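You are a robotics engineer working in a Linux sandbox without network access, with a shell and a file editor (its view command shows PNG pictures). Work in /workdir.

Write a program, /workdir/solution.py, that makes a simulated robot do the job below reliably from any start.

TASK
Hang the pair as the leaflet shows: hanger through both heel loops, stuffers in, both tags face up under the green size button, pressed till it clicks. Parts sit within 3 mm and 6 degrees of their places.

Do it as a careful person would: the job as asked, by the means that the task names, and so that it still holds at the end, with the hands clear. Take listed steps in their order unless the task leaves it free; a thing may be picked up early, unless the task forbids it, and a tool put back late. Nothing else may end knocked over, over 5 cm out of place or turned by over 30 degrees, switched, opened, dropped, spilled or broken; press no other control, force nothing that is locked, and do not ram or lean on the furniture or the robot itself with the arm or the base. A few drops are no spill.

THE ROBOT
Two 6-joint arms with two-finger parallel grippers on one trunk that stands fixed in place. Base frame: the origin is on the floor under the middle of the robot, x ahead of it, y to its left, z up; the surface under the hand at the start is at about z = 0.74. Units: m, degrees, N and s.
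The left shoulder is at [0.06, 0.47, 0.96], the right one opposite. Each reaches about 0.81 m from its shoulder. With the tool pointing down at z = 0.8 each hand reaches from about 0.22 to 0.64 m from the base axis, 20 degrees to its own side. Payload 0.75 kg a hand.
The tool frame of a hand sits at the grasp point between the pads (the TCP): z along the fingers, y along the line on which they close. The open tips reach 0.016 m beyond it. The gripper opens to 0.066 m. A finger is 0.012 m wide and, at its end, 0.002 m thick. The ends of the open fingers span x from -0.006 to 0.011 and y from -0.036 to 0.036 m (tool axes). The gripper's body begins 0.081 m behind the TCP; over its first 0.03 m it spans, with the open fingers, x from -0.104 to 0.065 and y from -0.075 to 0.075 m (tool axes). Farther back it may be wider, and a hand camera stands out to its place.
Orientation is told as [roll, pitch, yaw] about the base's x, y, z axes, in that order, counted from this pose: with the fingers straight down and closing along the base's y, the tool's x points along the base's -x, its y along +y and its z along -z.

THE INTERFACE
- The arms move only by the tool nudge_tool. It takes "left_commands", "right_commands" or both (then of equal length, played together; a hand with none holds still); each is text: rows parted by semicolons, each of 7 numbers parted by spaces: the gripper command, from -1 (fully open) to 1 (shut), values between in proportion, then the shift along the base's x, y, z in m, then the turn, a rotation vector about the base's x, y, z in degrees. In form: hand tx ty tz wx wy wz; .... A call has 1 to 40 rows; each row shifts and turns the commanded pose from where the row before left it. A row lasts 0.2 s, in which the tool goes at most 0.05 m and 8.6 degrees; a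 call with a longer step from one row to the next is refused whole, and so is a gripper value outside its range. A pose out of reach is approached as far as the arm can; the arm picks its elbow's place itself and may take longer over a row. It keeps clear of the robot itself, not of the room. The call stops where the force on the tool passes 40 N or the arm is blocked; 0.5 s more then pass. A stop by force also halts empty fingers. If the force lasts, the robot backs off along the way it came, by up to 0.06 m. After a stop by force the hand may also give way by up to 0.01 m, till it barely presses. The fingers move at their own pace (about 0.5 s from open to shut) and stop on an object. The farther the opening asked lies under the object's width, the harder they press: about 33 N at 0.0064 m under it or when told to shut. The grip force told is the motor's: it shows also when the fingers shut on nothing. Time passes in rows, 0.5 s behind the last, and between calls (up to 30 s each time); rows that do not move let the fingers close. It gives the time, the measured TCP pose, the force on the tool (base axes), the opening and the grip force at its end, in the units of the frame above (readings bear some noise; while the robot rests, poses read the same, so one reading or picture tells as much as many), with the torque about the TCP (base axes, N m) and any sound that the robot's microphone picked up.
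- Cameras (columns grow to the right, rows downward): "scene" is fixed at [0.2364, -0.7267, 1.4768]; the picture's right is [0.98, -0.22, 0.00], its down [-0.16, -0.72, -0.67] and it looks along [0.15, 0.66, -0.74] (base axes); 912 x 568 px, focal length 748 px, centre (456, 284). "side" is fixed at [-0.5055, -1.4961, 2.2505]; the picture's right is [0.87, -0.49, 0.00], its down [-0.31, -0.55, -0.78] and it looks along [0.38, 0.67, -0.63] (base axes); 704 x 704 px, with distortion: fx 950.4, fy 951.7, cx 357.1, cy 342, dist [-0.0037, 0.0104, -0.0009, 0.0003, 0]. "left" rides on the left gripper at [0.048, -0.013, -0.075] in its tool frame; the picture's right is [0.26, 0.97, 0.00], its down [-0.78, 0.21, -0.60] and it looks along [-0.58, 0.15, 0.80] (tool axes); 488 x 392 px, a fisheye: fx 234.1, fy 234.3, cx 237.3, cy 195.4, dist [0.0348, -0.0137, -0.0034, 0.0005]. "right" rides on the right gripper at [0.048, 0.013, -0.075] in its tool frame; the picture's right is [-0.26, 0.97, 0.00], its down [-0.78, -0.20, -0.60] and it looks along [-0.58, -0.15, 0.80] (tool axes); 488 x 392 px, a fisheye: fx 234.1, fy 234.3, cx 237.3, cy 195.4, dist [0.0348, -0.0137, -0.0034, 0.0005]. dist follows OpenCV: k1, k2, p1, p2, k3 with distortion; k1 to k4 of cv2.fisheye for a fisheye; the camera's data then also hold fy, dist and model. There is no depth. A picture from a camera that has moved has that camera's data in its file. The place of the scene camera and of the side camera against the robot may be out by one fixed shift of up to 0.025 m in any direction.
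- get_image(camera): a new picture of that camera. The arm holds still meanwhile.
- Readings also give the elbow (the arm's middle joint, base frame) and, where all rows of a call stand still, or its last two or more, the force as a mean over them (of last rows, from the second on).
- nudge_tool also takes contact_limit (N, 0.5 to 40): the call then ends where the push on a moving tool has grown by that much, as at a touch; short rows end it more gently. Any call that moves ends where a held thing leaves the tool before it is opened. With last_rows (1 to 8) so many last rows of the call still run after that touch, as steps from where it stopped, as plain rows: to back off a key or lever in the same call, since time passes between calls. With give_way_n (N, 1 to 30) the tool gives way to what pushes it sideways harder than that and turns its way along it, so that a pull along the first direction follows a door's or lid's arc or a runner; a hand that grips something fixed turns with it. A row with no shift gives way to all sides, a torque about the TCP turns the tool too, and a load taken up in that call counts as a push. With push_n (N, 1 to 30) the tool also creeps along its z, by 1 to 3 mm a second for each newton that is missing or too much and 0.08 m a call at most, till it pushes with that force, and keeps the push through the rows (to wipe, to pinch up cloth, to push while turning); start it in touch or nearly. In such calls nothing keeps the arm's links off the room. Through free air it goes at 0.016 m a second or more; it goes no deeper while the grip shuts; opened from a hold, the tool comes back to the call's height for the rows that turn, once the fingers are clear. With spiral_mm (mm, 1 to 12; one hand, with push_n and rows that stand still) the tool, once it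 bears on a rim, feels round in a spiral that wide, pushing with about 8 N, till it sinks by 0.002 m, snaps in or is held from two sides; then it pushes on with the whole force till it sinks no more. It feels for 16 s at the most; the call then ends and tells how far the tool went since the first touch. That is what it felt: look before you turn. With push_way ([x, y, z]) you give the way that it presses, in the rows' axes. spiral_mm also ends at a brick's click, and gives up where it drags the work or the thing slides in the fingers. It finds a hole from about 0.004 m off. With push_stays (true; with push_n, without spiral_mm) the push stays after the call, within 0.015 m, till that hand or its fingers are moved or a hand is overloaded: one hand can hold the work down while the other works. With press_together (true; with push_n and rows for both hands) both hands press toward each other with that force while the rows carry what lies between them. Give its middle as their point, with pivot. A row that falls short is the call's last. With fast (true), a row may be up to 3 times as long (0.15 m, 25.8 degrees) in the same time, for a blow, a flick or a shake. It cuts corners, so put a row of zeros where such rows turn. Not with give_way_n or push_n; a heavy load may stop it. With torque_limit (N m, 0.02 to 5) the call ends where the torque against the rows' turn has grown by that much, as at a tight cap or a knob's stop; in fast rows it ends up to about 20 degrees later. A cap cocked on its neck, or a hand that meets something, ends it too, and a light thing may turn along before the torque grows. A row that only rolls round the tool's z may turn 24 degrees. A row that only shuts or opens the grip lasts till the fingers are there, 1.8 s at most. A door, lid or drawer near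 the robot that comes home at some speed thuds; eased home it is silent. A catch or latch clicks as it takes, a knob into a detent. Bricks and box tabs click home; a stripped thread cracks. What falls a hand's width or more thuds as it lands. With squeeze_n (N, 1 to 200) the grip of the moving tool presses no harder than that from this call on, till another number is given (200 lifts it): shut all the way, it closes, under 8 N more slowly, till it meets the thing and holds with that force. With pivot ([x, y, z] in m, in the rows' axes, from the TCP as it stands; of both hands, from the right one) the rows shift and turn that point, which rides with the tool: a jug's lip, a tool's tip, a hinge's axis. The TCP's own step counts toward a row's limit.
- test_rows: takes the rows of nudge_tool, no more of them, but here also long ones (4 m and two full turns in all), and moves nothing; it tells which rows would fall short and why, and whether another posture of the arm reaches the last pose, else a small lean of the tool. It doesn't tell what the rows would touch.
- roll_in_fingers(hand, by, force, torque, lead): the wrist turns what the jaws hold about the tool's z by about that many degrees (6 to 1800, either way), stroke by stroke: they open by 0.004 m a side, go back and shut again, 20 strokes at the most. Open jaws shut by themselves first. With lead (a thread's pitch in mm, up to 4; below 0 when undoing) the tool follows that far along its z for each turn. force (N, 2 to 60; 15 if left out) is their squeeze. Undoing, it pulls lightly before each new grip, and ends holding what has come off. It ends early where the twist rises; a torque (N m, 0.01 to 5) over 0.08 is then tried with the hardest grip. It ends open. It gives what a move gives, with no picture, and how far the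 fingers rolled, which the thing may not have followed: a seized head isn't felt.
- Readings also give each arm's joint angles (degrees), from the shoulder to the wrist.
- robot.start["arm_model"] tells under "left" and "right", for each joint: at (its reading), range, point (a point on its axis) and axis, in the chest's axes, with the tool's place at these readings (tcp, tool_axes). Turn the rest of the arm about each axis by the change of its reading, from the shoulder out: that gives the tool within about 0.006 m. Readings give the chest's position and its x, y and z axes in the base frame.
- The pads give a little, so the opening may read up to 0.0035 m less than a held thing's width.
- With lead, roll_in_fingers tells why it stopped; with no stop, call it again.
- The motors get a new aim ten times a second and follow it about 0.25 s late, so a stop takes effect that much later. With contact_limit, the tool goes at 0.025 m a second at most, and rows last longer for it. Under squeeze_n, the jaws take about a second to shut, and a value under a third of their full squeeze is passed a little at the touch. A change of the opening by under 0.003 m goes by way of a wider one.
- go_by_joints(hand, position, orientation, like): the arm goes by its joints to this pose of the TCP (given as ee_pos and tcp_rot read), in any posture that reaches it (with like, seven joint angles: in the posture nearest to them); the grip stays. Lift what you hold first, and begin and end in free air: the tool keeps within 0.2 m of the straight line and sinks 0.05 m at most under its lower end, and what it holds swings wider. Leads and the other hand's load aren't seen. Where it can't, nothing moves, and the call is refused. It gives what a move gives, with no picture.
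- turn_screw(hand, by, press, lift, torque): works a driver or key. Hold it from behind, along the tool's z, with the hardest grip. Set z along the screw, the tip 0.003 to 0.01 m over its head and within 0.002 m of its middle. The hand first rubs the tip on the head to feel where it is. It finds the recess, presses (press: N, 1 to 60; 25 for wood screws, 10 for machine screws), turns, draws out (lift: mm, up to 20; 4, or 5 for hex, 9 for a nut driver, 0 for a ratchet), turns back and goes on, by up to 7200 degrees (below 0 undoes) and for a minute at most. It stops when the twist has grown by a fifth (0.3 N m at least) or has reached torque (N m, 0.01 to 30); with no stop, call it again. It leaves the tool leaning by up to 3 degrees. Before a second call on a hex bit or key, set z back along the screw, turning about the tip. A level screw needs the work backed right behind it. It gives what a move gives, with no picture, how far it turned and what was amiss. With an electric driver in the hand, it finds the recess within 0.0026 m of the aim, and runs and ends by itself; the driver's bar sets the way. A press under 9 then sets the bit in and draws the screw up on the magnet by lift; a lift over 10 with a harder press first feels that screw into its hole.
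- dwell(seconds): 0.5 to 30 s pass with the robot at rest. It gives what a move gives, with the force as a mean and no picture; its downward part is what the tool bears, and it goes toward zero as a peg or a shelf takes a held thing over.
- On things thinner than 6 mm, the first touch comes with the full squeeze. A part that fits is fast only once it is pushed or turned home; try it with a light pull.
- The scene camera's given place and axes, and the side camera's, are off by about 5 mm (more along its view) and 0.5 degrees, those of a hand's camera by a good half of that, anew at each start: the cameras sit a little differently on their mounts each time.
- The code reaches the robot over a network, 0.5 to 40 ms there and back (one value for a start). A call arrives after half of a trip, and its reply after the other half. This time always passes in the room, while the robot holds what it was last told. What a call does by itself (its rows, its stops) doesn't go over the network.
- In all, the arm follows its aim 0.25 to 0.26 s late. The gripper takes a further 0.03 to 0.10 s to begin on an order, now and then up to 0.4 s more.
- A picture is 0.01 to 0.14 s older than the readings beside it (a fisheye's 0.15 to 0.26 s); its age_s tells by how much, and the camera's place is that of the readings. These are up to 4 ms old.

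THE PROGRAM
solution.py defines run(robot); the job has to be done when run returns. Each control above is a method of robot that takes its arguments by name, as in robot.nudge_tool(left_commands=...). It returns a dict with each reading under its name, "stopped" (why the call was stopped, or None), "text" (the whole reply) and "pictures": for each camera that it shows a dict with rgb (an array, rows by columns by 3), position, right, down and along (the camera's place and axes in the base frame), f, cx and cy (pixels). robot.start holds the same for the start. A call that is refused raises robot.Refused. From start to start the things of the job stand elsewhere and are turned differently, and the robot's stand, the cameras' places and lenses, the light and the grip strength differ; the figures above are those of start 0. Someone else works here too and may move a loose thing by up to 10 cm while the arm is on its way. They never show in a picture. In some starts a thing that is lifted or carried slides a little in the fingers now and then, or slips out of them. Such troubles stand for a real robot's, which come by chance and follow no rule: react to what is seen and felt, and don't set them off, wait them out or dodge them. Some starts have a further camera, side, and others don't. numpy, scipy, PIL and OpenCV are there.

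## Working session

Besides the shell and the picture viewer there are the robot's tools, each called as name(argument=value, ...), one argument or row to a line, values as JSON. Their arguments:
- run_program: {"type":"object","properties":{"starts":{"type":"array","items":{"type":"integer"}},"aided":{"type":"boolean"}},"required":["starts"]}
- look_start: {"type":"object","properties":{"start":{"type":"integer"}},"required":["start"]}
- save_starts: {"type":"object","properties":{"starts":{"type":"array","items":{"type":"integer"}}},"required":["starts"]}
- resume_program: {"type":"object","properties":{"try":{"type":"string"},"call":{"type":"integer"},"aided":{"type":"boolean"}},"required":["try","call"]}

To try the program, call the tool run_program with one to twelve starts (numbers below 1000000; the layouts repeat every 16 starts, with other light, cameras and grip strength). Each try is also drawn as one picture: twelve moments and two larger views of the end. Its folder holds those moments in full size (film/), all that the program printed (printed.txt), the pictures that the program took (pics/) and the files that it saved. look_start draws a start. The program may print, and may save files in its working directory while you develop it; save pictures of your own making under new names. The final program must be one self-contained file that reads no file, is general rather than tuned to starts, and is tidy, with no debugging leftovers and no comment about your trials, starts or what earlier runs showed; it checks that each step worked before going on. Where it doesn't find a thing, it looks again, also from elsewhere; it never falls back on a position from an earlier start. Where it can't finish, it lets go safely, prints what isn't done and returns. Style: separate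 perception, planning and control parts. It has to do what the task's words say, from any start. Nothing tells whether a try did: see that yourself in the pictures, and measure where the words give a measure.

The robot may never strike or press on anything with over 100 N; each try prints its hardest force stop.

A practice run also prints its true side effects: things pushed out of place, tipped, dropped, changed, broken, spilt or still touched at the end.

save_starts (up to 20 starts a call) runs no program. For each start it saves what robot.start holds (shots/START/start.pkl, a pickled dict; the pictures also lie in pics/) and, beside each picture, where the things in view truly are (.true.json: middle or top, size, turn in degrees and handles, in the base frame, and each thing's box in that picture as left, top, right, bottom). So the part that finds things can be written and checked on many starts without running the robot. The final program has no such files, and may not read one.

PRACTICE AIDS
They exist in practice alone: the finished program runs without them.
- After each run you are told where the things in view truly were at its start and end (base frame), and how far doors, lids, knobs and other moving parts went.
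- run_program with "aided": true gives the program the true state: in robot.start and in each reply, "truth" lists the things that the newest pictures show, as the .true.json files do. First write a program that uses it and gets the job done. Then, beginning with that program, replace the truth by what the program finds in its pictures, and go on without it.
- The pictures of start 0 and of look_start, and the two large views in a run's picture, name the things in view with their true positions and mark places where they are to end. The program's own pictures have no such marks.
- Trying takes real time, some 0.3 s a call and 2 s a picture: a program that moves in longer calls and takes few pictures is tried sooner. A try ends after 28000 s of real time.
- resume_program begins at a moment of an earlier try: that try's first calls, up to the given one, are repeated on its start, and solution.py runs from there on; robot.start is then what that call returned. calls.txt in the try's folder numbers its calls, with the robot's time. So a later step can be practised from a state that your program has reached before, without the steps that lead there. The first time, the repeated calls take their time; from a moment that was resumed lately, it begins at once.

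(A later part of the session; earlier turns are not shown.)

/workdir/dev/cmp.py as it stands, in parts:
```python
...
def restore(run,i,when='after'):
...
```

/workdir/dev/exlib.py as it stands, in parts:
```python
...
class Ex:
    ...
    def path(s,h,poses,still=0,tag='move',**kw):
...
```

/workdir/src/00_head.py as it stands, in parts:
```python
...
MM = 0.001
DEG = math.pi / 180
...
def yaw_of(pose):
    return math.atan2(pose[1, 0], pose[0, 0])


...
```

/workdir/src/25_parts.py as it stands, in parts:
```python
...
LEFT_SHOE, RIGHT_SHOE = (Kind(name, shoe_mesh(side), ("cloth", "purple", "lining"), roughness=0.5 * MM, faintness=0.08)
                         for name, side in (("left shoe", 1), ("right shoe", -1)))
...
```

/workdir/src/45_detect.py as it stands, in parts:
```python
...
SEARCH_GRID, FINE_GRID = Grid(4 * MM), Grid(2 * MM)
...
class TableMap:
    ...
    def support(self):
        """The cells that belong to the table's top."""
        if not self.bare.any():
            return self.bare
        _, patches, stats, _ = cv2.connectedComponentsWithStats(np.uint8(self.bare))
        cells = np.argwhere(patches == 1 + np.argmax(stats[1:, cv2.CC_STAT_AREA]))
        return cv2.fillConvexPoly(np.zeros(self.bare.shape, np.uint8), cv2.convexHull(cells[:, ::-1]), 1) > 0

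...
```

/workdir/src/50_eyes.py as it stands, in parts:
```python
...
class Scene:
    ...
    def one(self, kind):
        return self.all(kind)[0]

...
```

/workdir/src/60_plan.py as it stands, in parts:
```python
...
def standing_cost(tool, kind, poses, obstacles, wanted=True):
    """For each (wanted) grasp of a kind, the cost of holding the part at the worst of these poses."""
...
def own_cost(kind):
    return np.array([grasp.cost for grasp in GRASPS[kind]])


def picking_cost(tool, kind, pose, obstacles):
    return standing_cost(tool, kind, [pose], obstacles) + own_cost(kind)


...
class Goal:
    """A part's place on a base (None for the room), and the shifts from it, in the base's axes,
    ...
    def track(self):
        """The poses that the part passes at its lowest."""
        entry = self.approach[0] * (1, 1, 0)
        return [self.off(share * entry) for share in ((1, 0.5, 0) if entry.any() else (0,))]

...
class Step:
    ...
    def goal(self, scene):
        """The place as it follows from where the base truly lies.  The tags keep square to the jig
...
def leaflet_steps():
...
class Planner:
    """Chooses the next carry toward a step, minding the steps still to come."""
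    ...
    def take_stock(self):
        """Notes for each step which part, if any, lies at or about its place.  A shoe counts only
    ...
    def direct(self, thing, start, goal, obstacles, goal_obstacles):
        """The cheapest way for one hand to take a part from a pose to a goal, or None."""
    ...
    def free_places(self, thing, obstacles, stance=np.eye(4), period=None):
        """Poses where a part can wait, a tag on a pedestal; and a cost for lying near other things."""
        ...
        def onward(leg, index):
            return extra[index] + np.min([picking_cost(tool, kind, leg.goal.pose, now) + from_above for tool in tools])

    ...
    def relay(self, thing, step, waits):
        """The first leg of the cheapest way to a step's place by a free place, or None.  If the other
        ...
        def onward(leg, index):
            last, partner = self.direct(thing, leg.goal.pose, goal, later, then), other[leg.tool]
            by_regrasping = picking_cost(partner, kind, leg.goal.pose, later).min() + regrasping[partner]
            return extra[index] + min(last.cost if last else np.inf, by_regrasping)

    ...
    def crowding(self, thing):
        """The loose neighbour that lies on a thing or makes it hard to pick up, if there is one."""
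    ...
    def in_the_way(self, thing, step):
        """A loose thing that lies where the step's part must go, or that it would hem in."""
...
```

run_program(
  starts=[1036,1037,1038,1039,1040,1041,1042,1043,1044,1045,1046,1047],
)

```text
start 1036: the program ran to its end; ended at 510 s after 332 calls; force stops 0; side effects: none; picture: runs/036_start1036/film.png
truly, at the start (base frame, m): studded hanger middle [0.37, 0.199, 0.771], turned -93.0 degrees; kraft tag middle [0.373, 0.098, 0.763], turned -93.0 degrees; barcode tag middle [0.369, 0.033, 0.763], turned -93.0 degrees; light blue trainer middle [0.463, -0.57, 0.782], turned -91.0 degrees; pulp stuffer middle [0.319, -0.16, 0.772], turned -74.0 degrees; light blue trainer middle [0.411, -0.328, 0.782], turned -71.0 degrees; pulp stuffer middle [0.577, -0.193, 0.772], turned 158.0 degrees; green size button middle [0.397, -0.057, 0.748], turned 164.0 degrees; tag rest middle [0.375, 0.133, 0.751], turned -93.0 degrees; shoe strap middle [0.42, -0.325, 0.802], turned to -0.0 degrees (shut 0.0, open 110.0); yellow size button middle [0.52, 0.07, 0.748], turned -90.0 degrees; red size button middle [0.56, 0.13, 0.748], turned -90.0 degrees
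truly, at the end (base frame, m): studded hanger middle [0.406, -0.199, 0.819], turned -90.0 degrees; kraft tag middle [0.404, -0.18, 0.815], turned 179.0 degrees; barcode tag middle [0.404, -0.219, 0.816], turned 0.0 degrees; light blue trainer middle [0.533, -0.157, 0.782], turned -89.0 degrees; pulp stuffer middle [0.497, -0.156, 0.795], turned -90.0 degrees; light blue trainer middle [0.532, -0.242, 0.782], turned -90.0 degrees; pulp stuffer middle [0.497, -0.244, 0.795], turned 88.0 degrees; green size button middle [0.404, -0.199, 0.825], turned -148.0 degrees; tag rest middle [0.375, 0.133, 0.751], turned -93.0 degrees
truly, parts that move: shoe strap turns from 0 (shut) to 110 (open) degrees: -0 at the start, -0 to -0 on the way, -0 at the end; shoe strap turns from 0 (shut) to 110 (open) degrees: -0 at the start, -0 to -0 on the way, -0 at the end; shoe strap turns from 0 (shut) to 110 (open) degrees: -0 at the start, -0 to -0 on the way, -0 at the end; shoe strap turns from 0 (shut) to 110 (open) degrees: -0 at the start, -0 to -0 on the way, -0 at the end; shoe strap turns from 0 (shut) to 110 (open) degrees: -0 at the start, -0 to -0 on the way, -0 at the end; shoe strap turns from 0 (shut) to 110 (open) degrees: -0 at the start, -0 to -0 on the way, -0 at the end; shoe strap turns from 0 (shut) to 110 (open) degrees: -0 at the start, -0 to -0 on the way, -0 at the end; shoe strap turns from 0 (shut) to 110 (open) degrees: -0 at the start, -0 to -0 on the way, -0 at the end
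The pair is hung.

start 1037: the program ran to its end; ended at 615 s after 426 calls; force stops 0; side effects: none; picture: runs/036_start1037/film.png
truly, at the start (base frame, m): studded hanger middle [0.4, 0.249, 0.771], turned -109.0 degrees; kraft tag middle [0.376, 0.151, 0.763], turned -109.0 degrees; barcode tag middle [0.354, 0.09, 0.763], turned -109.0 degrees; light blue trainer middle [0.543, -0.084, 0.782], turned 20.0 degrees; pulp stuffer middle [0.594, -0.326, 0.772], turned 7.0 degrees; light blue trainer middle [0.397, -0.308, 0.782], turned -93.0 degrees; pulp stuffer middle [0.386, -0.472, 0.772], turned -180.0 degrees; green size button middle [0.601, 0.277, 0.748], turned 95.0 degrees; shoe strap middle [0.406, -0.309, 0.802], turned to -0.0 degrees (shut 0.0, open 110.0); shoe strap middle [0.539, -0.075, 0.802], turned to -0.0 degrees (shut 0.0, open 110.0); tag rest middle [0.387, 0.185, 0.751], turned -109.0 degrees; yellow size button middle [0.52, 0.17, 0.748], turned -90.0 degrees; red size button middle [0.56, 0.23, 0.748], turned -90.0 degrees; leaflet middle [0.755, -0.136, 0.873], turned -95.0 degrees
truly, at the end (base frame, m): studded hanger middle [0.406, -0.101, 0.819], turned -88.0 degrees; kraft tag middle [0.404, -0.081, 0.815], turned -180.0 degrees; barcode tag middle [0.405, -0.121, 0.816], turned 0.0 degrees; light blue trainer middle [0.532, -0.056, 0.782], turned -90.0 degrees; pulp stuffer middle [0.496, -0.141, 0.795], turned -91.0 degrees; light blue trainer middle [0.531, -0.143, 0.782], turned -90.0 degrees; pulp stuffer middle [0.498, -0.055, 0.795], turned -89.0 degrees; green size button middle [0.404, -0.101, 0.825], turned 105.0 degrees; tag rest middle [0.387, 0.185, 0.751], turned -109.0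 degrees
truly, parts that move: shoe strap turns from 0 (shut) to 110 (open) degrees: -0 at the start, -0 to -0 on the way, -0 at the end; shoe strap turns from 0 (shut) to 110 (open) degrees: -0 at the start, -0 to -0 on the way, -0 at the end; shoe strap turns from 0 (shut) to 110 (open) degrees: -0 at the start, -0 to -0 on the way, -0 at the end; shoe strap turns from 0 (shut) to 110 (open) degrees: -0 at the start, -0 to -0 on the way, -0 at the end; shoe strap turns from 0 (shut) to 110 (open) degrees: -0 at the start, -0 to -0 on the way, -0 at the end; shoe strap turns from 0 (shut) to 110 (open) degrees: -0 at the start, -0 to -0 on the way, -0 at the end; shoe strap turns from 0 (shut) to 110 (open) degrees: -0 at the start, -0 to -0 on the way, -0 at the end; shoe strap turns from 0 (shut) to 110 (open) degrees: -0 at the start, -0 to -0 on the way, -0 at the end
The pair is hung.

start 1038: the program ran to its end; ended at 454 s after 307 calls; force stops 0; side effects: none; picture: runs/036_start1038/film.png
truly, at the start (base frame, m): studded hanger middle [0.354, 0.127, 0.771], turned -95.0 degrees; kraft tag middle [0.354, 0.027, 0.763], turned -95.0 degrees; barcode tag middle [0.348, -0.038, 0.763], turned -95.0 degrees; light blue trainer middle [0.555, -0.525, 0.782], turned -75.0 degrees; pulp stuffer middle [0.544, -0.038, 0.772], turned 25.0 degrees; light blue trainer middle [0.495, -0.405, 0.782], turned 88.0 degrees; pulp stuffer middle [0.358, -0.34, 0.772], turned -49.0 degrees; green size button middle [0.479, -0.12, 0.748], turned -49.0 degrees; tag rest middle [0.357, 0.062, 0.751], turned -95.0 degrees; yellow size button middle [0.52, 0.12, 0.748], turned -90.0 degrees; red size button middle [0.56, 0.18, 0.748], turned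 -90.0 degrees; shoe strap middle [0.485, -0.404, 0.802], turned to -0.0 degrees (shut 0.0, open 110.0)
truly, at the end (base frame, m): studded hanger middle [0.406, -0.15, 0.819], turned -90.0 degrees; kraft tag middle [0.405, -0.13, 0.815], turned -180.0 degrees; barcode tag middle [0.404, -0.17, 0.816], turned 0.0 degrees; light blue trainer middle [0.531, -0.108, 0.782], turned -89.0 degrees; pulp stuffer middle [0.497, -0.106, 0.795], turned -90.0 degrees; light blue trainer middle [0.532, -0.194, 0.782], turned -89.0 degrees; pulp stuffer middle [0.497, -0.192, 0.795], turned -90.0 degrees; green size button middle [0.405, -0.15, 0.825], turned -68.0 degrees; tag rest middle [0.357, 0.062, 0.751], turned -95.0 degrees
truly, parts that move: shoe strap turns from 0 (shut) to 110 (open) degrees: -0 at the start, -0 to -0 on the way, -0 at the end; shoe strap turns from 0 (shut) to 110 (open) degrees: -0 at the start, -0 to -0 on the way, -0 at the end; shoe strap turns from 0 (shut) to 110 (open) degrees: -0 at the start, -0 to -0 on the way, -0 at the end; shoe strap turns from 0 (shut) to 110 (open) degrees: -0 at the start, -0 to -0 on the way, -0 at the end; shoe strap turns from 0 (shut) to 110 (open) degrees: -0 at the start, -0 to -0 on the way, -0 at the end; shoe strap turns from 0 (shut) to 110 (open) degrees: -0 at the start, -0 to -0 on the way, -0 at the end; shoe strap turns from 0 (shut) to 110 (open) degrees: -0 at the start, -0 to -0 on the way, -0 at the end; shoe strap turns from 0 (shut) to 110 (open) degrees: -0 at the start, -0 to -0 on the way, -0 at the end
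The pair is hung.

start 1039: the program ran to its end; ended at 573 s after 416 calls; force stops 0; side effects: none; picture: runs/036_start1039/film.png
truly, at the start (base frame, m): studded hanger middle [0.425, 0.331, 0.771], turned -101.0 degrees; kraft tag middle [0.414, 0.231, 0.763], turned -101.0 degrees; barcode tag middle [0.401, 0.167, 0.763], turned -101.0 degrees; light blue trainer middle [0.47, -0.47, 0.782], turned -109.0 degrees; pulp stuffer middle [0.446, -0.225, 0.772], turned 59.0 degrees; light blue trainer middle [0.57, -0.256, 0.782], turned -169.0 degrees; pulp stuffer middle [0.42, -0.155, 0.772], turned -62.0 degrees; green size button middle [0.519, -0.037, 0.748], turned -175.0 degrees; tag rest middle [0.421, 0.265, 0.751], turned -101.0 degrees; shoe strap middle [0.571, -0.266, 0.802], turned to -0.0 degrees (shut 0.0, open 110.0); yellow size button middle [0.57, 0.22, 0.748], turned -90.0 degrees; shoe strap middle [0.479, -0.472, 0.802], turned to -0.0 degrees (shut 0.0, open 110.0); red size button middle [0.61, 0.28, 0.748], turned -90.0 degrees
truly, at the end (base frame, m): studded hanger middle [0.456, -0.049, 0.819], turned -90.0 degrees; kraft tag middle [0.455, -0.03, 0.815], turned -180.0 degrees; barcode tag middle [0.454, -0.07, 0.816], turned 0.0 degrees; light blue trainer middle [0.582, -0.008, 0.782], turned -88.0 degrees; pulp stuffer middle [0.549, -0.007, 0.795], turned 90.0 degrees; light blue trainer middle [0.583, -0.093, 0.782], turned -88.0 degrees; pulp stuffer middle [0.548, -0.094, 0.795], turned -89.0 degrees; green size button middle [0.455, -0.049, 0.825], turned -81.0 degrees; tag rest middle [0.421, 0.265, 0.751], turned -101.0 degrees
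truly, parts that move: shoe strap turns from 0 (shut) to 110 (open) degrees: -0 at the start, -0 to -0 on the way, -0 at the end; shoe strap turns from 0 (shut) to 110 (open) degrees: -0 at the start, -0 to -0 on the way, -0 at the end; shoe strap turns from 0 (shut) to 110 (open) degrees: -0 at the start, -0 to -0 on the way, -0 at the end; shoe strap turns from 0 (shut) to 110 (open) degrees: -0 at the start, -0 to -0 on the way, -0 at the end; shoe strap turns from 0 (shut) to 110 (open) degrees: -0 at the start, -0 to -0 on the way, -0 at the end; shoe strap turns from 0 (shut) to 110 (open) degrees: -0 at the start, -0 to -0 on the way, -0 at the end; shoe strap turns from 0 (shut) to 110 (open) degrees: -0 at the start, -0 to -0 on the way, -0 at the end; shoe strap turns from 0 (shut) to 110 (open) degrees: -0 at the start, -0 to -0 on the way, -0 at the end
The pair is hung.

start 1040: the program ran to its end; ended at 488 s after 338 calls; force stops 0; side effects: none; picture: runs/036_start1040/film.png
truly, at the start (base frame, m): studded hanger middle [0.297, 0.316, 0.771], turned -97.0 degrees; kraft tag middle [0.294, 0.216, 0.763], turned -97.0 degrees; barcode tag middle [0.285, 0.152, 0.763], turned -97.0 degrees; light blue trainer middle [0.358, -0.362, 0.782], turned 13.0 degrees; pulp stuffer middle [0.354, -0.175, 0.772], turned 108.0 degrees; light blue trainer middle [0.47, 0.087, 0.782], turned 1.0 degrees; pulp stuffer middle [0.251, -0.248, 0.772], turned -116.0 degrees; green size button middle [0.201, 0.334, 0.748], turned -103.0 degrees; shoe strap middle [0.356, -0.353, 0.802], turned to -0.0 degrees (shut 0.0, open 110.0); shoe strap middle [0.47, 0.096, 0.802], turned to -0.0 degrees (shut 0.0, open 110.0); tag rest middle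 [0.298, 0.251, 0.751], turned -97.0 degrees; yellow size button middle [0.42, 0.22, 0.748], turned -90.0 degrees; red size button middle [0.46, 0.28, 0.748], turned -90.0 degrees; leaflet middle [0.714, -0.053, 0.873], turned -82.0 degrees
truly, at the end (base frame, m): studded hanger middle [0.306, -0.051, 0.819], turned -90.0 degrees; kraft tag middle [0.305, -0.03, 0.815], turned -180.0 degrees; barcode tag middle [0.305, -0.071, 0.816], turned 0.0 degrees; light blue trainer middle [0.432, -0.007, 0.782], turned -90.0 degrees; pulp stuffer middle [0.398, -0.006, 0.795], turned 90.0 degrees; light blue trainer middle [0.431, -0.094, 0.782], turned -89.0 degrees; pulp stuffer middle [0.397, -0.094, 0.795], turned -90.0 degrees; green size button middle [0.304, -0.051, 0.825], turned 16.0 degrees; tag rest middle [0.298, 0.251, 0.751], turned -97.0 degrees; shoe strap middle [0.44, -0.094, 0.802], turned to -0.0 degrees (shut 0.0, open 110.0); yellow size button middle [0.42, 0.22, 0.748], turned -90.0 degrees
truly, parts that move: shoe strap turns from 0 (shut) to 110 (open) degrees: -0 at the start, -0 to -0 on the way, -0 at the end; shoe strap turns from 0 (shut) to 110 (open) degrees: -0 at the start, -0 to -0 on the way, -0 at the end; shoe strap turns from 0 (shut) to 110 (open) degrees: -0 at the start, -0 to -0 on the way, -0 at the end; shoe strap turns from 0 (shut) to 110 (open) degrees: -0 at the start, -0 to -0 on the way, -0 at the end; shoe strap turns from 0 (shut) to 110 (open) degrees: -0 at the start, -0 to -0 on the way, -0 at the end; shoe strap turns from 0 (shut) to 110 (open) degrees: -0 at the start, -0 to -0 on the way, -0 at the end; shoe strap turns from 0 (shut) to 110 (open) degrees: -0 at the start, -0 to -0 on the way, -0 at the end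; shoe strap turns from 0 (shut) to 110 (open) degrees: -0 at the start, -0 to -0 on the way, -0 at the end
The pair is hung.

start 1041: the program ran to its end; ended at 476 s after 320 calls; force stops 0; side effects: none; picture: runs/036_start1041/film.png
truly, at the start (base frame, m): studded hanger middle [0.352, 0.294, 0.771], turned -81.0 degrees; kraft tag middle [0.377, 0.196, 0.763], turned -81.0 degrees; barcode tag middle [0.387, 0.132, 0.763], turned -81.0 degrees; light blue trainer middle [0.434, -0.474, 0.782], turned -94.0 degrees; pulp stuffer middle [0.261, -0.169, 0.772], turned 27.0 degrees; light blue trainer middle [0.401, -0.258, 0.782], turned -164.0 degrees; pulp stuffer middle [0.601, -0.306, 0.772], turned 46.0 degrees; green size button middle [0.262, 0.268, 0.748], turned 163.0 degrees; tag rest middle [0.372, 0.231, 0.751], turned -81.0 degrees; yellow size button middle [0.47, 0.22, 0.748], turned -90.0 degrees; shoe strap middle [0.403, -0.267, 0.802], turned to -0.0 degrees (shut 0.0, open 110.0); red size button middle [0.51, 0.28, 0.748], turned -90.0 degrees; leaflet middle [0.721, 0.06, 0.873], turned -74.0 degrees; shoe strap middle [0.444, -0.474, 0.802], turned to -0.0 degrees (shut 0.0, open 110.0)
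truly, at the end (base frame, m): studded hanger middle [0.356, -0.051, 0.819], turned -89.0 degrees; kraft tag middle [0.355, -0.032, 0.815], turned -180.0 degrees; barcode tag middle [0.356, -0.071, 0.816], turned 2.0 degrees; light blue trainer middle [0.481, -0.006, 0.782], turned -89.0 degrees; pulp stuffer middle [0.447, -0.006, 0.795], turned -88.0 degrees; light blue trainer middle [0.482, -0.093, 0.782], turned -89.0 degrees; pulp stuffer middle [0.448, -0.092, 0.795], turned 90.0 degrees; green size button middle [0.354, -0.051, 0.825], turned -126.0 degrees; tag rest middle [0.372, 0.231, 0.751], turned -81.0 degrees
truly, parts that move: shoe strap turns from 0 (shut) to 110 (open) degrees: -0 at the start, -0 to -0 on the way, -0 at the end; shoe strap turns from 0 (shut) to 110 (open) degrees: -0 at the start, -0 to -0 on the way, -0 at the end; shoe strap turns from 0 (shut) to 110 (open) degrees: -0 at the start, -0 to -0 on the way, -0 at the end; shoe strap turns from 0 (shut) to 110 (open) degrees: -0 at the start, -0 to -0 on the way, -0 at the end; shoe strap turns from 0 (shut) to 110 (open) degrees: -0 at the start, -0 to -0 on the way, -0 at the end; shoe strap turns from 0 (shut) to 110 (open) degrees: -0 at the start, -0 to -0 on the way, -0 at the end; shoe strap turns from 0 (shut) to 110 (open) degrees: -0 at the start, -0 to -0 on the way, -0 at the end; shoe strap turns from 0 (shut) to 110 (open) degrees: -0 at the start, -0 to -0 on the way, -0 at the end
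The pair is hung.

start 1042: the program ran to its end; ended at 527 s after 352 calls; force stops 0; side effects: none; picture: runs/036_start1042/film.png
truly, at the start (base frame, m): studded hanger middle [0.434, 0.305, 0.771], turned -97.0 degrees; kraft tag middle [0.43, 0.204, 0.763], turned -97.0 degrees; barcode tag middle [0.422, 0.14, 0.763], turned -97.0 degrees; light blue trainer middle [0.657, -0.428, 0.782], turned 103.0 degrees; pulp stuffer middle [0.429, 0.046, 0.772], turned 36.0 degrees; light blue trainer middle [0.566, -0.257, 0.782], turned -44.0 degrees; pulp stuffer middle [0.424, -0.307, 0.772], turned 38.0 degrees; green size button middle [0.499, 0.032, 0.748], turned 81.0 degrees; shoe strap middle [0.573, -0.25, 0.802], turned to -0.0 degrees (shut 0.0, open 110.0); tag rest middle [0.435, 0.239, 0.751], turned -97.0 degrees
truly, at the end (base frame, m): studded hanger middle [0.506, -0.099, 0.819], turned -90.0 degrees; kraft tag middle [0.505, -0.08, 0.815], turned 179.0 degrees; barcode tag middle [0.505, -0.12, 0.816], turned 1.0 degrees; light blue trainer middle [0.633, -0.057, 0.782], turned -90.0 degrees; pulp stuffer middle [0.596, -0.144, 0.795], turned -90.0 degrees; light blue trainer middle [0.631, -0.144, 0.782], turned -90.0 degrees; pulp stuffer middle [0.598, -0.056, 0.795], turned 92.0 degrees; green size button middle [0.505, -0.099, 0.825], turned 69.0 degrees; tag rest middle [0.435, 0.239, 0.751], turned -97.0 degrees
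truly, parts that move: shoe strap turns from 0 (shut) to 110 (open) degrees: -0 at the start, -0 to -0 on the way, -0 at the end; shoe strap turns from 0 (shut) to 110 (open) degrees: -0 at the start, -0 to -0 on the way, -0 at the end; shoe strap turns from 0 (shut) to 110 (open) degrees: -0 at the start, -0 to -0 on the way, -0 at the end; shoe strap turns from 0 (shut) to 110 (open) degrees: -0 at the start, -0 to -0 on the way, -0 at the end; shoe strap turns from 0 (shut) to 110 (open) degrees: -0 at the start, -0 to -0 on the way, -0 at the end; shoe strap turns from 0 (shut) to 110 (open) degrees: -0 at the start, -0 to -0 on the way, -0 at the end; shoe strap turns from 0 (shut) to 110 (open) degrees: -0 at the start, -0 to -0 on the way, -0 at the end; shoe strap turns from 0 (shut) to 110 (open) degrees: -0 at the start, -0 to -0 on the way, -0 at the end
The pair is hung.

start 1043: the program ran to its end; ended at 420 s after 302 calls; force stops 0; side effects: none; picture: runs/036_start1043/film.png
truly, at the start (base frame, m): studded hanger middle [0.274, 0.126, 0.771], turned -76.0 degrees; kraft tag middle [0.307, 0.031, 0.763], turned -76.0 degrees; barcode tag middle [0.323, -0.032, 0.763], turned -76.0 degrees; light blue trainer middle [0.316, -0.45, 0.782], turned 141.0 degrees; pulp stuffer middle [0.258, -0.247, 0.772], turned -166.0 degrees; light blue trainer middle [0.444, -0.236, 0.782], turned -170.0 degrees; pulp stuffer middle [0.627, -0.23, 0.772], turned -171.0 degrees; green size button middle [0.513, 0.097, 0.748], turned -137.0 degrees; tag rest middle [0.299, 0.065, 0.751], turned -76.0 degrees; shoe strap middle [0.446, -0.245, 0.802], turned to -0.0 degrees (shut 0.0, open 110.0); yellow size button middle [0.47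, 0.12, 0.748], turned -90.0 degrees; red size button middle [0.51, 0.18, 0.748], turned -90.0 degrees; shoe strap middle [0.311, -0.457, 0.802], turned to -0.0 degrees (shut 0.0, open 110.0)
truly, at the end (base frame, m): studded hanger middle [0.356, -0.151, 0.819], turned -90.0 degrees; kraft tag middle [0.355, -0.131, 0.815], turned 180.0 degrees; barcode tag middle [0.355, -0.171, 0.816], turned 2.0 degrees; light blue trainer middle [0.482, -0.107, 0.782], turned -90.0 degrees; pulp stuffer middle [0.448, -0.106, 0.795], turned -91.0 degrees; light blue trainer middle [0.482, -0.194, 0.782], turned -90.0 degrees; pulp stuffer middle [0.447, -0.194, 0.795], turned -91.0 degrees; green size button middle [0.354, -0.151, 0.825], turned 160.0 degrees; tag rest middle [0.299, 0.065, 0.751], turned -76.0 degrees
truly, parts that move: shoe strap turns from 0 (shut) to 110 (open) degrees: -0 at the start, -0 to -0 on the way, -0 at the end; shoe strap turns from 0 (shut) to 110 (open) degrees: -0 at the start, -0 to -0 on the way, -0 at the end; shoe strap turns from 0 (shut) to 110 (open) degrees: -0 at the start, -0 to -0 on the way, -0 at the end; shoe strap turns from 0 (shut) to 110 (open) degrees: -0 at the start, -0 to -0 on the way, -0 at the end; shoe strap turns from 0 (shut) to 110 (open) degrees: -0 at the start, -0 to -0 on the way, -0 at the end; shoe strap turns from 0 (shut) to 110 (open) degrees: -0 at the start, -0 to -0 on the way, -0 at the end; shoe strap turns from 0 (shut) to 110 (open) degrees: -0 at the start, -0 to -0 on the way, -0 at the end; shoe strap turns from 0 (shut) to 110 (open) degrees: -0 at the start, -0 to -0 on the way, -0 at the end
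The pair is hung.

start 1044: the program ran to its end; ended at 465 s after 331 calls; force stops 1, the hardest at 40 N; side effects: none; picture: runs/036_start1044/film.png
truly, at the start (base frame, m): studded hanger middle [0.282, 0.225, 0.771], turned -76.0 degrees; kraft tag middle [0.314, 0.13, 0.763], turned -76.0 degrees; barcode tag middle [0.33, 0.067, 0.763], turned -76.0 degrees; light blue trainer middle [0.34, -0.563, 0.782], turned 165.0 degrees; pulp stuffer middle [0.262, -0.032, 0.772], turned -166.0 degrees; light blue trainer middle [0.498, -0.072, 0.782], turned -119.0 degrees; pulp stuffer middle [0.42, -0.301, 0.772], turned 109.0 degrees; green size button middle [0.253, -0.252, 0.748], turned 40.0 degrees; tag rest middle [0.306, 0.164, 0.751], turned -76.0 degrees; shoe strap middle [0.506, -0.077, 0.802], turned to -0.0 degrees (shut 0.0, open 110.0); yellow size button middle [0.47, 0.12, 0.748], turned -90.0 degrees; red size button middle [0.51, 0.18, 0.748], turned -90.0 degrees; shoe strap middle [0.338, -0.573, 0.802], turned to -0.0 degrees (shut 0.0, open 110.0)
truly, at the end (base frame, m): studded hanger middle [0.356, -0.15, 0.819], turned -90.0 degrees; kraft tag middle [0.354, -0.13, 0.815], turned -180.0 degrees; barcode tag middle [0.355, -0.17, 0.816], turned 1.0 degrees; light blue trainer middle [0.482, -0.107, 0.782], turned -89.0 degrees; pulp stuffer middle [0.448, -0.194, 0.795], turned -92.0 degrees; light blue trainer middle [0.483, -0.192, 0.782], turned -90.0 degrees; pulp stuffer middle [0.447, -0.106, 0.795], turned 91.0 degrees; green size button middle [0.354, -0.15, 0.825], turned 52.0 degrees; tag rest middle [0.306, 0.164, 0.751], turned -76.0 degrees
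truly, parts that move: shoe strap turns from 0 (shut) to 110 (open) degrees: -0 at the start, -0 to -0 on the way, -0 at the end; shoe strap turns from 0 (shut) to 110 (open) degrees: -0 at the start, -0 to -0 on the way, -0 at the end; shoe strap turns from 0 (shut) to 110 (open) degrees: -0 at the start, -0 to -0 on the way, -0 at the end; shoe strap turns from 0 (shut) to 110 (open) degrees: -0 at the start, -0 to -0 on the way, -0 at the end; shoe strap turns from 0 (shut) to 110 (open) degrees: -0 at the start, -0 to -0 on the way, -0 at the end; shoe strap turns from 0 (shut) to 110 (open) degrees: -0 at the start, -0 to -0 on the way, -0 at the end; shoe strap turns from 0 (shut) to 110 (open) degrees: -0 at the start, -0 to -0 on the way, -0 at the end; shoe strap turns from 0 (shut) to 110 (open) degrees: -0 at the start, -0 to -0 on the way, -0 at the end
The pair is hung.

start 1045: the program ran to its end; ended at 184 s after 107 calls; force stops 0; side effects: none; picture: runs/036_start1045/film.png
truly, at the start (base frame, m): studded hanger middle [0.407, 0.347, 0.771], turned -97.0 degrees; kraft tag middle [0.403, 0.247, 0.763], turned -97.0 degrees; barcode tag middle [0.395, 0.183, 0.763], turned -97.0 degrees; light blue trainer middle [0.515, -0.291, 0.782], turned 85.0 degrees; pulp stuffer middle [0.439, -0.129, 0.772], turned 74.0 degrees; light blue trainer middle [0.656, 0.035, 0.782], turned -61.0 degrees; pulp stuffer middle [0.445, -0.192, 0.772], turned -86.0 degrees; green size button middle [0.506, -0.124, 0.748], turned -66.0 degrees; shoe strap middle [0.506, -0.291, 0.802], turned to -0.0 degrees (shut 0.0, open 110.0); tag rest middle [0.408, 0.282, 0.751], turned -97.0 degrees; shoe strap middle [0.665, 0.04, 0.802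], turned to -0.0 degrees (shut 0.0, open 110.0)
truly, at the end (base frame, m): studded hanger middle [0.456, -0.001, 0.819], turned -90.0 degrees; kraft tag middle [0.403, 0.247, 0.763], turned -97.0 degrees; barcode tag middle [0.395, 0.183, 0.763], turned -97.0 degrees; light blue trainer middle [0.515, -0.291, 0.782], turned 85.0 degrees; pulp stuffer middle [0.439, -0.129, 0.772], turned 74.0 degrees; light blue trainer middle [0.463, -0.432, 0.782], turned -158.0 degrees; pulp stuffer middle [0.445, -0.192, 0.772], turned -86.0 degrees; green size button middle [0.506, -0.124, 0.748], turned -66.0 degrees; tag rest middle [0.408, 0.282, 0.751], turned -97.0 degrees
truly, parts that move: shoe strap turns from 0 (shut) to 110 (open) degrees: -0 at the start, -0 to -0 on the way, -0 at the end; shoe strap turns from 0 (shut) to 110 (open) degrees: -0 at the start, -0 to -0 on the way, -0 at the end; shoe strap turns from 0 (shut) to 110 (open) degrees: -0 at the start, -0 to -0 on the way, -0 at the end; shoe strap turns from 0 (shut) to 110 (open) degrees: -0 at the start, -0 to -0 on the way, -0 at the end; shoe strap turns from 0 (shut) to 110 (open) degrees: -0 at the start, -0 to -0 on the way, -0 at the end; shoe strap turns from 0 (shut) to 110 (open) degrees: -0 at the start, -0 to -0 on the way, -0 at the end; shoe strap turns from 0 (shut) to 110 (open) degrees: -0 at the start, -0 to -0 on the way, -0 at the end; shoe strap turns from 0 (shut) to 110 (open) degrees: -0 at the start, -0 to -0 on the way, -0 at the end
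Not done: left shoe, right shoe, stuffer, stuffer, kraft tag, barcode tag, green button

start 1046: the program ran to its end; ended at 435 s after 306 calls; force stops 0; side effects: none; picture: runs/036_start1046/film.png
truly, at the start (base frame, m): studded hanger middle [0.3, 0.268, 0.771], turned -101.0 degrees; kraft tag middle [0.289, 0.168, 0.763], turned -101.0 degrees; barcode tag middle [0.276, 0.104, 0.763], turned -101.0 degrees; light blue trainer middle [0.296, -0.459, 0.782], turned -135.0 degrees; pulp stuffer middle [0.318, 0.003, 0.772], turned -83.0 degrees; light blue trainer middle [0.347, -0.254, 0.782], turned -74.0 degrees; pulp stuffer middle [0.485, -0.256, 0.772], turned 37.0 degrees; green size button middle [0.387, 0.233, 0.748], turned 85.0 degrees; yellow size button middle [0.42, 0.17, 0.748], turned -90.0 degrees; red size button middle [0.46, 0.23, 0.748], turned -90.0 degrees; tag rest middle [0.296, 0.202, 0.751], turned -101.0 degrees; shoe strap middle [0.356, -0.252, 0.802], turned to -0.0 degrees (shut 0.0, open 110.0); shoe strap middle [0.303, -0.465, 0.802], turned to -0.0 degrees (shut 0.0, open 110.0); leaflet middle [0.67, -0.139, 0.873], turned -103.0 degrees
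truly, at the end (base frame, m): studded hanger middle [0.306, -0.101, 0.819], turned -90.0 degrees; kraft tag middle [0.304, -0.08, 0.815], turned -180.0 degrees; barcode tag middle [0.304, -0.12, 0.816], turned 0.0 degrees; light blue trainer middle [0.432, -0.056, 0.782], turned -89.0 degrees; pulp stuffer middle [0.398, -0.055, 0.795], turned -90.0 degrees; light blue trainer middle [0.432, -0.142, 0.782], turned -91.0 degrees; pulp stuffer middle [0.398, -0.142, 0.795], turned 89.0 degrees; green size button middle [0.304, -0.101, 0.825], turned 132.0 degrees; tag rest middle [0.296, 0.202, 0.751], turned -101.0 degrees; yellow size button middle [0.42, 0.17, 0.748], turned -90.0 degrees; shoe strap middle [0.442, -0.143, 0.802], turned to -0.0 degrees (shut 0.0, open 110.0); red size button middle [0.46, 0.23, 0.748], turned -90.0 degrees
truly, parts that move: shoe strap turns from 0 (shut) to 110 (open) degrees: -0 at the start, -0 to -0 on the way, -0 at the end; shoe strap turns from 0 (shut) to 110 (open) degrees: -0 at the start, -0 to -0 on the way, -0 at the end; shoe strap turns from 0 (shut) to 110 (open) degrees: -0 at the start, -0 to -0 on the way, -0 at the end; shoe strap turns from 0 (shut) to 110 (open) degrees: -0 at the start, -0 to -0 on the way, -0 at the end; shoe strap turns from 0 (shut) to 110 (open) degrees: -0 at the start, -0 to -0 on the way, -0 at the end; shoe strap turns from 0 (shut) to 110 (open) degrees: -0 at the start, -0 to -0 on the way, -0 at the end; shoe strap turns from 0 (shut) to 110 (open) degrees: -0 at the start, -0 to -0 on the way, -0 at the end; shoe strap turns from 0 (shut) to 110 (open) degrees: -0 at the start, -0 to -0 on the way, -0 at the end
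The pair is hung.

start 1047: the program ran to its end; ended at 409 s after 272 calls; force stops 0; side effects: none; picture: runs/036_start1047/film.png
truly, at the start (base frame, m): studded hanger middle [0.309, 0.47, 0.771], turned -101.0 degrees; kraft tag middle [0.299, 0.37, 0.763], turned -101.0 degrees; barcode tag middle [0.288, 0.306, 0.763], turned -101.0 degrees; light blue trainer middle [0.503, -0.214, 0.782], turned -97.0 degrees; pulp stuffer middle [0.31, -0.057, 0.772], turned 23.0 degrees; light blue trainer middle [0.517, -0.041, 0.782], turned -153.0 degrees; pulp stuffer middle [0.381, -0.311, 0.772], turned -45.0 degrees; green size button middle [0.306, 0.149, 0.748], turned 10.0 degrees; shoe strap middle [0.521, -0.049, 0.802], turned to -0.0 degrees (shut 0.0, open 110.0); shoe strap middle [0.513, -0.215, 0.802], turned to -0.0 degrees (shut 0.0, open 110.0); yellow size button middle [0.47, 0.32, 0.748], turned -90.0 degrees; tag rest middle [0.306, 0.404, 0.751], turned -101.0 degrees; red size button middle [0.51, 0.38, 0.748], turned -90.0 degrees; leaflet middle [0.756, 0.018, 0.873], turned -81.0 degrees
truly, at the end (base frame, m): studded hanger middle [0.356, 0.05, 0.819], turned -89.0 degrees; kraft tag middle [0.354, 0.069, 0.815], turned -179.0 degrees; barcode tag middle [0.355, 0.029, 0.816], turned 1.0 degrees; light blue trainer middle [0.482, 0.094, 0.782], turned -90.0 degrees; pulp stuffer middle [0.448, 0.095, 0.795], turned 91.0 degrees; light blue trainer middle [0.482, 0.009, 0.782], turned -90.0 degrees; pulp stuffer middle [0.447, 0.007, 0.795], turned -90.0 degrees; green size button middle [0.354, 0.05, 0.825], turned 11.0 degrees; tag rest middle [0.306, 0.404, 0.751], turned -101.0 degrees
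truly, parts that move: shoe strap turns from 0 (shut) to 110 (open) degrees: -0 at the start, -0 to -0 on the way, -0 at the end; shoe strap turns from 0 (shut) to 110 (open) degrees: -0 at the start, -0 to -0 on the way, -0 at the end; shoe strap turns from 0 (shut) to 110 (open) degrees: -0 at the start, -0 to -0 on the way, -0 at the end; shoe strap turns from 0 (shut) to 110 (open) degrees: -0 at the start, -0 to -0 on the way, -0 at the end; shoe strap turns from 0 (shut) to 110 (open) degrees: -0 at the start, -0 to -0 on the way, -0 at the end; shoe strap turns from 0 (shut) to 110 (open) degrees: -0 at the start, -0 to -0 on the way, -0 at the end; shoe strap turns from 0 (shut) to 110 (open) degrees: -0 at the start, -0 to -0 on the way, -0 at the end; shoe strap turns from 0 (shut) to 110 (open) degrees: -0 at the start, -0 to -0 on the way, -0 at the end
The pair is hung.
```

```bash
cd /workdir && cat > dev/ev.sh <<'EOF'
#!/bin/bash
for r in /workdir/runs/$1_*; do echo $(basename $r) c$(grep -c CARRY $r/log.txt) $(grep -E "SETBACK|BRINGFAIL|UNLOADFAIL|EXC|REFIND|GOREF|GOSTOP" $r/log.txt | sed 's/SETBACK [^:]*: //' | cut -c1-70 | head -8 | tr '\n' '|') $(grep "END cpu" $r/log.txt| tail -1 | cut -c1-30); done
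EOF
chmod +x dev/ev.sh; dev/ev.sh 036; grep -E "SETBACK|PLACED|CARRY|EXC|BRING|UNLOAD|REFIND|TEXT|discover" runs/036_start1045/log.txt | cut -c1-190 | tail -22
```

```text
036_start1036 c11 77.4 REFIND False| 509.4 END cpu 56 pics 128 cal
036_start1037 c11 224.7 BRINGFAIL the right shoe has slipped| 224.7 the right shoe has slipped| 614.3 END cpu 62 pics 146 cal
036_start1038 c10 453.1 END cpu 44 pics 121 cal
036_start1039 c12 573.1 END cpu 60 pics 143 cal
036_start1040 c11 71.6 the right shoe has moved| 487.5 END cpu 56 pics 126 cal
036_start1041 c9 233.5 the stuffer has moved| 475.1 END cpu 40 pics 104 cal
036_start1042 c11 526.9 END cpu 54 pics 129 cal
036_start1043 c10 419.8 END cpu 47 pics 121 cal
036_start1044 c11 336.4 BRINGFAIL the left arm was stopped: stopped in row 23 (left h| 337.3 the kraft tag has slipped| 351.0 the left arm was stopped: stopped in row 4 (left hand): the for| 464.4 END cpu 54 pics 126 cal
036_start1045 c2 122.5 no hand can bring the left shoe| 149.0 no hand can bring the left shoe| 175.5 no hand can bring the left shoe| 183.1 END cpu 26 pics 37 call
036_start1046 c11 118.1 the right shoe has moved| 164.7 BRINGFAIL the right hand does not get to its place| 261.9 the stuffer has moved| 435.0 END cpu 50 pics 116 cal
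036_start1047 c9 408.6 END cpu 50 pics 106 cal
   0.0   discover jig ['scene', 'side', 'left', 'right'] True [484.   5. 740.] -0 tilt 0
   0.0   discover rest ['scene', 'side', 'left', 'right'] True [410. 285. 740.] -7 tilt 0
   0.0   discover left shoe ['scene', 'side', 'left', 'right'] True [ 598. -294.  740.] 175 tilt 0
   0.0   discover right shoe ['scene', 'side', 'left', 'right'] True [588.  -2. 740.] 29 tilt 0
   0.0   discover stuffer ['scene', 'side', 'left', 'right'] True [ 442. -126.  740.] 161 tilt 0
   0.0   discover stuffer ['scene', 'side', 'left', 'right'] True [ 448. -190.  740.] 21 tilt 0
   0.0   discover green button ['scene', 'side', 'left', 'right'] True [ 509. -121.  740.] -0 tilt 0
   0.0   discover yellow button ['scene', 'side', 'left', 'right'] True [575. 272. 740.] -0 tilt 0
   0.0   discover red button ['scene', 'side', 'left', 'right'] True [615. 331. 740.] -0 tilt 0
  17.6 CARRY hanger left final tip [-28.   0.   9.] lean 25c roll 0 cost 2.6 from [438. 347. 762.] -7 to [486.   3. 810.] -0 call 9
  52.4 PLACED hanger 1.1 mm 0.4 0.1 deg [ 0.16 -0.77 -0.38]
  52.4 CARRY right shoe right aside tip [40.  0. 55.] lean 51c roll 10 cost 26.5 from [593.  -4. 740.] 29 to [ 435. -355.  740.] -67 call 38
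 102.8 PLACED right shoe 3.4 mm 1.5 0.4 deg [ 1.19 -0.87  0.31]
 122.5 SETBACK left shoe : no hand can bring the left shoe
 149.0 SETBACK left shoe : no hand can bring the left shoe
 175.5 SETBACK left shoe : no hand can bring the left shoe
```

View /workdir/runs/036_start1045/film.png

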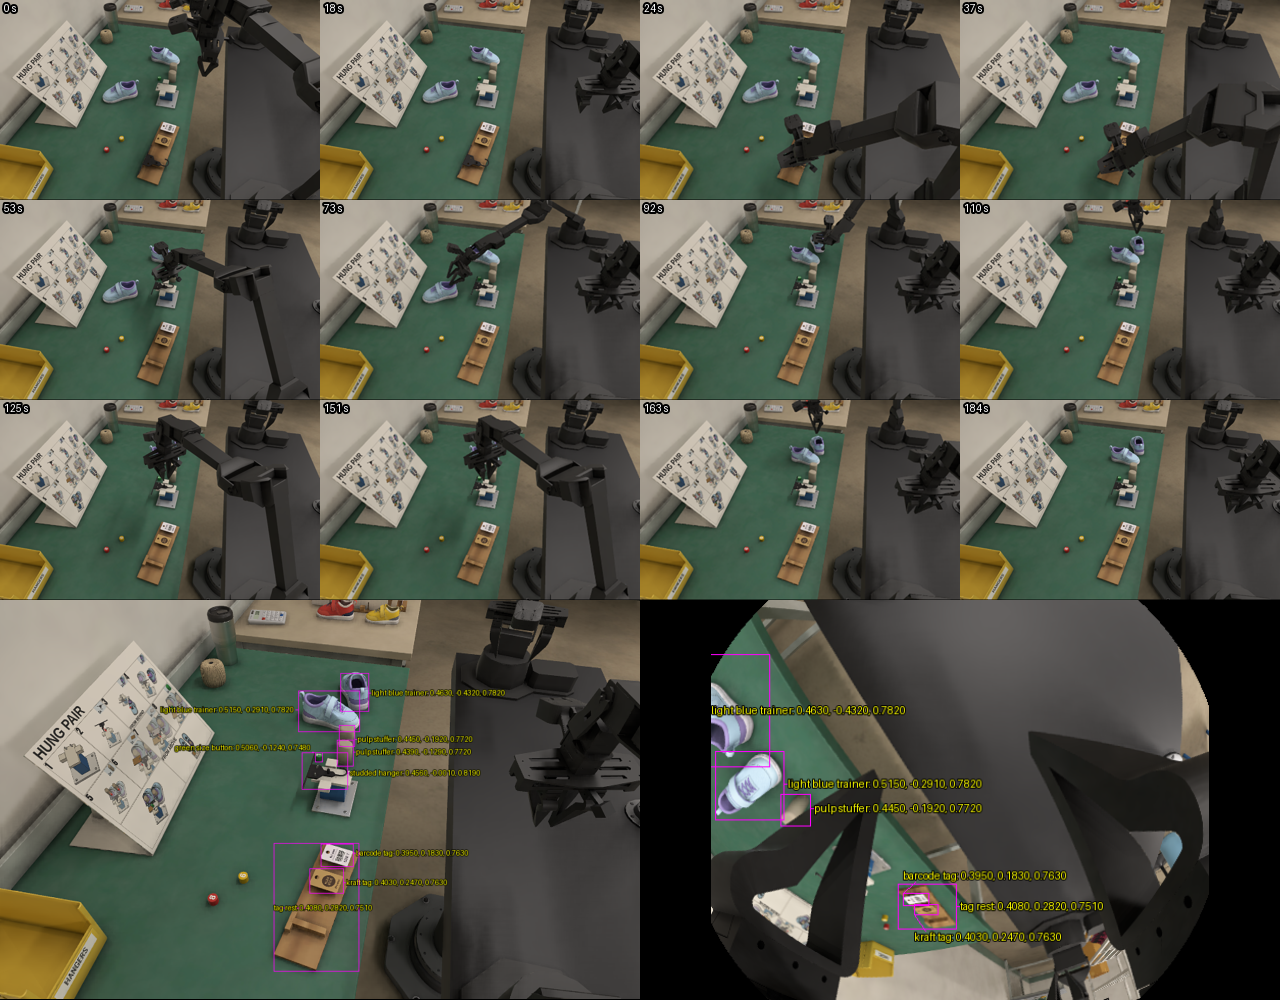

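```bash
cd /workdir/dev && cat pl.py | head -60; sed -n 280,295p ../src/60_plan.py; grep -n "pic" ../runs/036_start1045/log.txt | sed -n '24,30p' | cut -c1-150; grep -E "CARRY" ../runs/035_start1029/log.txt | cut -c1-150 | head -6
```

```text
# pl.py RUN PIC name [flip] : next carries for a thing, chained
from cmp import *
run,i,name=sys.argv[1],int(sys.argv[2]),sys.argv[3].replace('_',' ')
sc=restore(run,i)[0] if run!='rum' else loadscene(pickle.load(open('/tmp/rum.pkl','rb')))
steps=leaflet_steps(); pl=Planner(sc,steps); pl.take_stock()
t=[t for t in sc.things if t.name==name and pl.is_loose(t)][0]
if len(sys.argv)>4: t.reset(t.pose@t.kind.reversal(),np.zeros(6))
step=[s for s in steps if s.kind is t.kind and s.thing is None][0]
for k in range(5):
    t0=time.time()
    c=pl.next_carry(step,[t]) if step.base is None or step.base.thing else pl.put_aside(t)
    if c is None: print('none',time.time()-t0); break
    T=c.grasp.pose; P=c.thing.pose
    print(c.thing.name,c.tool.hand,'final' if c.goal.base else 'aside','tip',np.round(apply(T,FINGERTIP)/MM),'w',c.grasp.width/MM,'lean pick %.0f put %.0f'%(180-tilt_of(P@T)/DEG,180-tilt_of(c.goal.pose@T)/DEG),'cost %.1f'%c.cost,'from',np.round(c.thing.middle/MM),'%.0f'%(tilt_of(P)/DEG),'to',np.round(c.goal.pose[:3,3]/MM),'%.0f'%(tilt_of(c.goal.pose)/DEG),'%.1fs'%(time.time()-t0))
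    if c.goal.base: break
    c.thing.reset(c.goal.pose,np.zeros(6))


def own_cost(kind):
    return np.array([grasp.cost for grasp in GRASPS[kind]])


def picking_cost(tool, kind, pose, obstacles):
    return standing_cost(tool, kind, [pose], obstacles) + own_cost(kind)


def reach_estimate(tool, kind, places, costs):
    """For each place of a part, the least of these costs of its grasps together with that of reaching
    the place; by a sample of the grasps."""
    usable = np.argsort(costs)[:np.isfinite(costs).sum()]
    usable = usable[np.unique(np.geomspace(1, len(usable) + 1e-6, 50).astype(int)) - 1] if len(usable) else usable
    hands = np.array([grasp.pose for grasp in GRASPS[kind]])[usable]
81:  96.2   pic 24 call 63 right 0.3s *rig:0.42/219/1
86:  99.3   pic 25 call 66 right 0.4s *rig:0.43/212/0
90: 102.8   pic 26 call 69 right 0.1s *rig:0.48/186/10
92: 102.8   pic 27 call 70 scene 0.3s res:0.52/260/1 jig:0.73/259/1 lef:0.63/254/1 han:0.66/159/1 rig:0.60/136/0 kra:0.62/149/0 bar:0.66/137/0 stu:0.6
94: 111.0   pic 28 call 73 right 0.1s lef:0.60/260/1 rig:0.56/260/1 jig:0.63/115/2 stu:0.48/62/2 stu:0.49/59/0
97: 122.5   pic 29 call 78 left 0.1s res:0.61/147/0 jig:0.57/259/2 han:0.70/70/1 bar:0.77/169/2 kra:0.56/149/2 stu:-0.27/4/0!
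100: 124.8   pic 30 call 80 scene 0.2s res:0.53/260/1 jig:0.72/256/0 han:0.65/158/1 kra:0.62/148/0 bar:0.67/137/0 stu:0.54/24/0 stu:-0.27/4/0! red:0.6
  20.4 CARRY hanger left final tip [-28.   0.   9.] lean 25c roll 0 cost 2.5 from [440. 349. 762.] -8 to [486.   4. 810.] -1 call 9
  59.4 CARRY right shoe right aside tip [38.  0. 51.] lean 45b roll 0 cost 24.5 from [593.  -6. 740.] 28 to [ 360. -285.  740.] -67 call 40
 128.5 CARRY left shoe right aside tip [64.  0. 48.] lean 5c roll 0 cost 12.3 from [ 596. -303.  740.] 174 to [360. -75. 740.] -90 call 74
 166.9 CARRY left shoe left final tip [48.  0. 48.] lean 35c roll -5 cost 9.6 from [360. -75. 740.] -90 to [506.  38. 740.] -1 call 100
 221.4 CARRY right shoe right final tip [48.  0. 48.] lean 30c roll 5 cost 5.5 from [ 361. -285.  740.] -69 to [505. -47. 740.] -1 call 135
 280.6 CARRY stuffer right aside tip [ 0.  0. 52.] lean 5b roll 0 cost 6.2 from [ 442. -132.  740.] 162 to [ 360. -110.  740.] 135 call 174
```

```bash
cd /workdir/dev && cat > /tmp/p1.py <<'EOF'
import sys; sys.path.insert(0,'/workdir/dev')
from cmp import *
sc=restore('036_start1045',27)[0]
steps=leaflet_steps(); pl=Planner(sc,steps); pl.take_stock()
t=sc.one(LEFT_SHOE); step=steps[1]
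ob=pl.obstacles([t])
for tool in sc.tools.values(): print(tool.hand,'pick',picking_cost(tool,t.kind,t.pose,ob).min(), 'place', (own_cost(t.kind)+standing_cost(tool,t.kind,step.goal(sc).track(),ob)).min())
print('in way',pl.in_the_way(t,step) and pl.in_the_way(t,step).name,'crowd',pl.crowding(t) and pl.crowding(t).name)
places,extra=pl.free_places(t,ob); print(len(places), np.unique(np.round(places[:,:2,3]/MM),axis=0).shape)
old=pl.best_leg
def bl(thing,places,bounds,onward):
    print('finite bounds',np.isfinite(bounds).sum(), np.sort(bounds)[:5])
    obstacles=pl.obstacles([thing])
    for i in np.argsort(bounds)[:min(200,np.isfinite(bounds).sum())][::6]:
        leg=pl.direct(thing,thing.pose,Goal(None,places[i]),obstacles,obstacles)
        print(np.round(places[i][:2,3]/MM),round(yaw_of(places[i])/DEG),'%.1f'%bounds[i],leg and '%s %.1f'%(leg.tool.hand,leg.cost), leg and '%.1f'%onward(leg,i))
    return old(thing,places,bounds,onward)
pl.best_leg=bl
print(pl.relay(t,step,False))
im=np.zeros(SEARCH_GRID.shape+(3,),np.uint8); im[sc.table.support()]=(0,120,0); H=ob.layers[0][::2,::2]; im[H>0]=np.clip((H[H>0,None]-0.74)*1500+60,0,255)
cv2.imwrite('/workdir/v/o.png',cv2.resize(im[::-1,::-1],None,fx=2,fy=2,interpolation=cv2.INTER_NEAREST)); print(SEARCH_GRID.__dict__)
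EOF
python /tmp/p1.py
```

```text
left pick inf place 5.760235753882696
right pick 0.04000000000000001 place inf
in way None crowd None
1677 (258, 2)
finite bounds 3 [42.75 49.8  55.48   inf   inf]
[535. -40.] -45 42.8 right 14.5 inf
None
{'cell': 0.004, 'shape': (np.int64(200), np.int64(400))}
```

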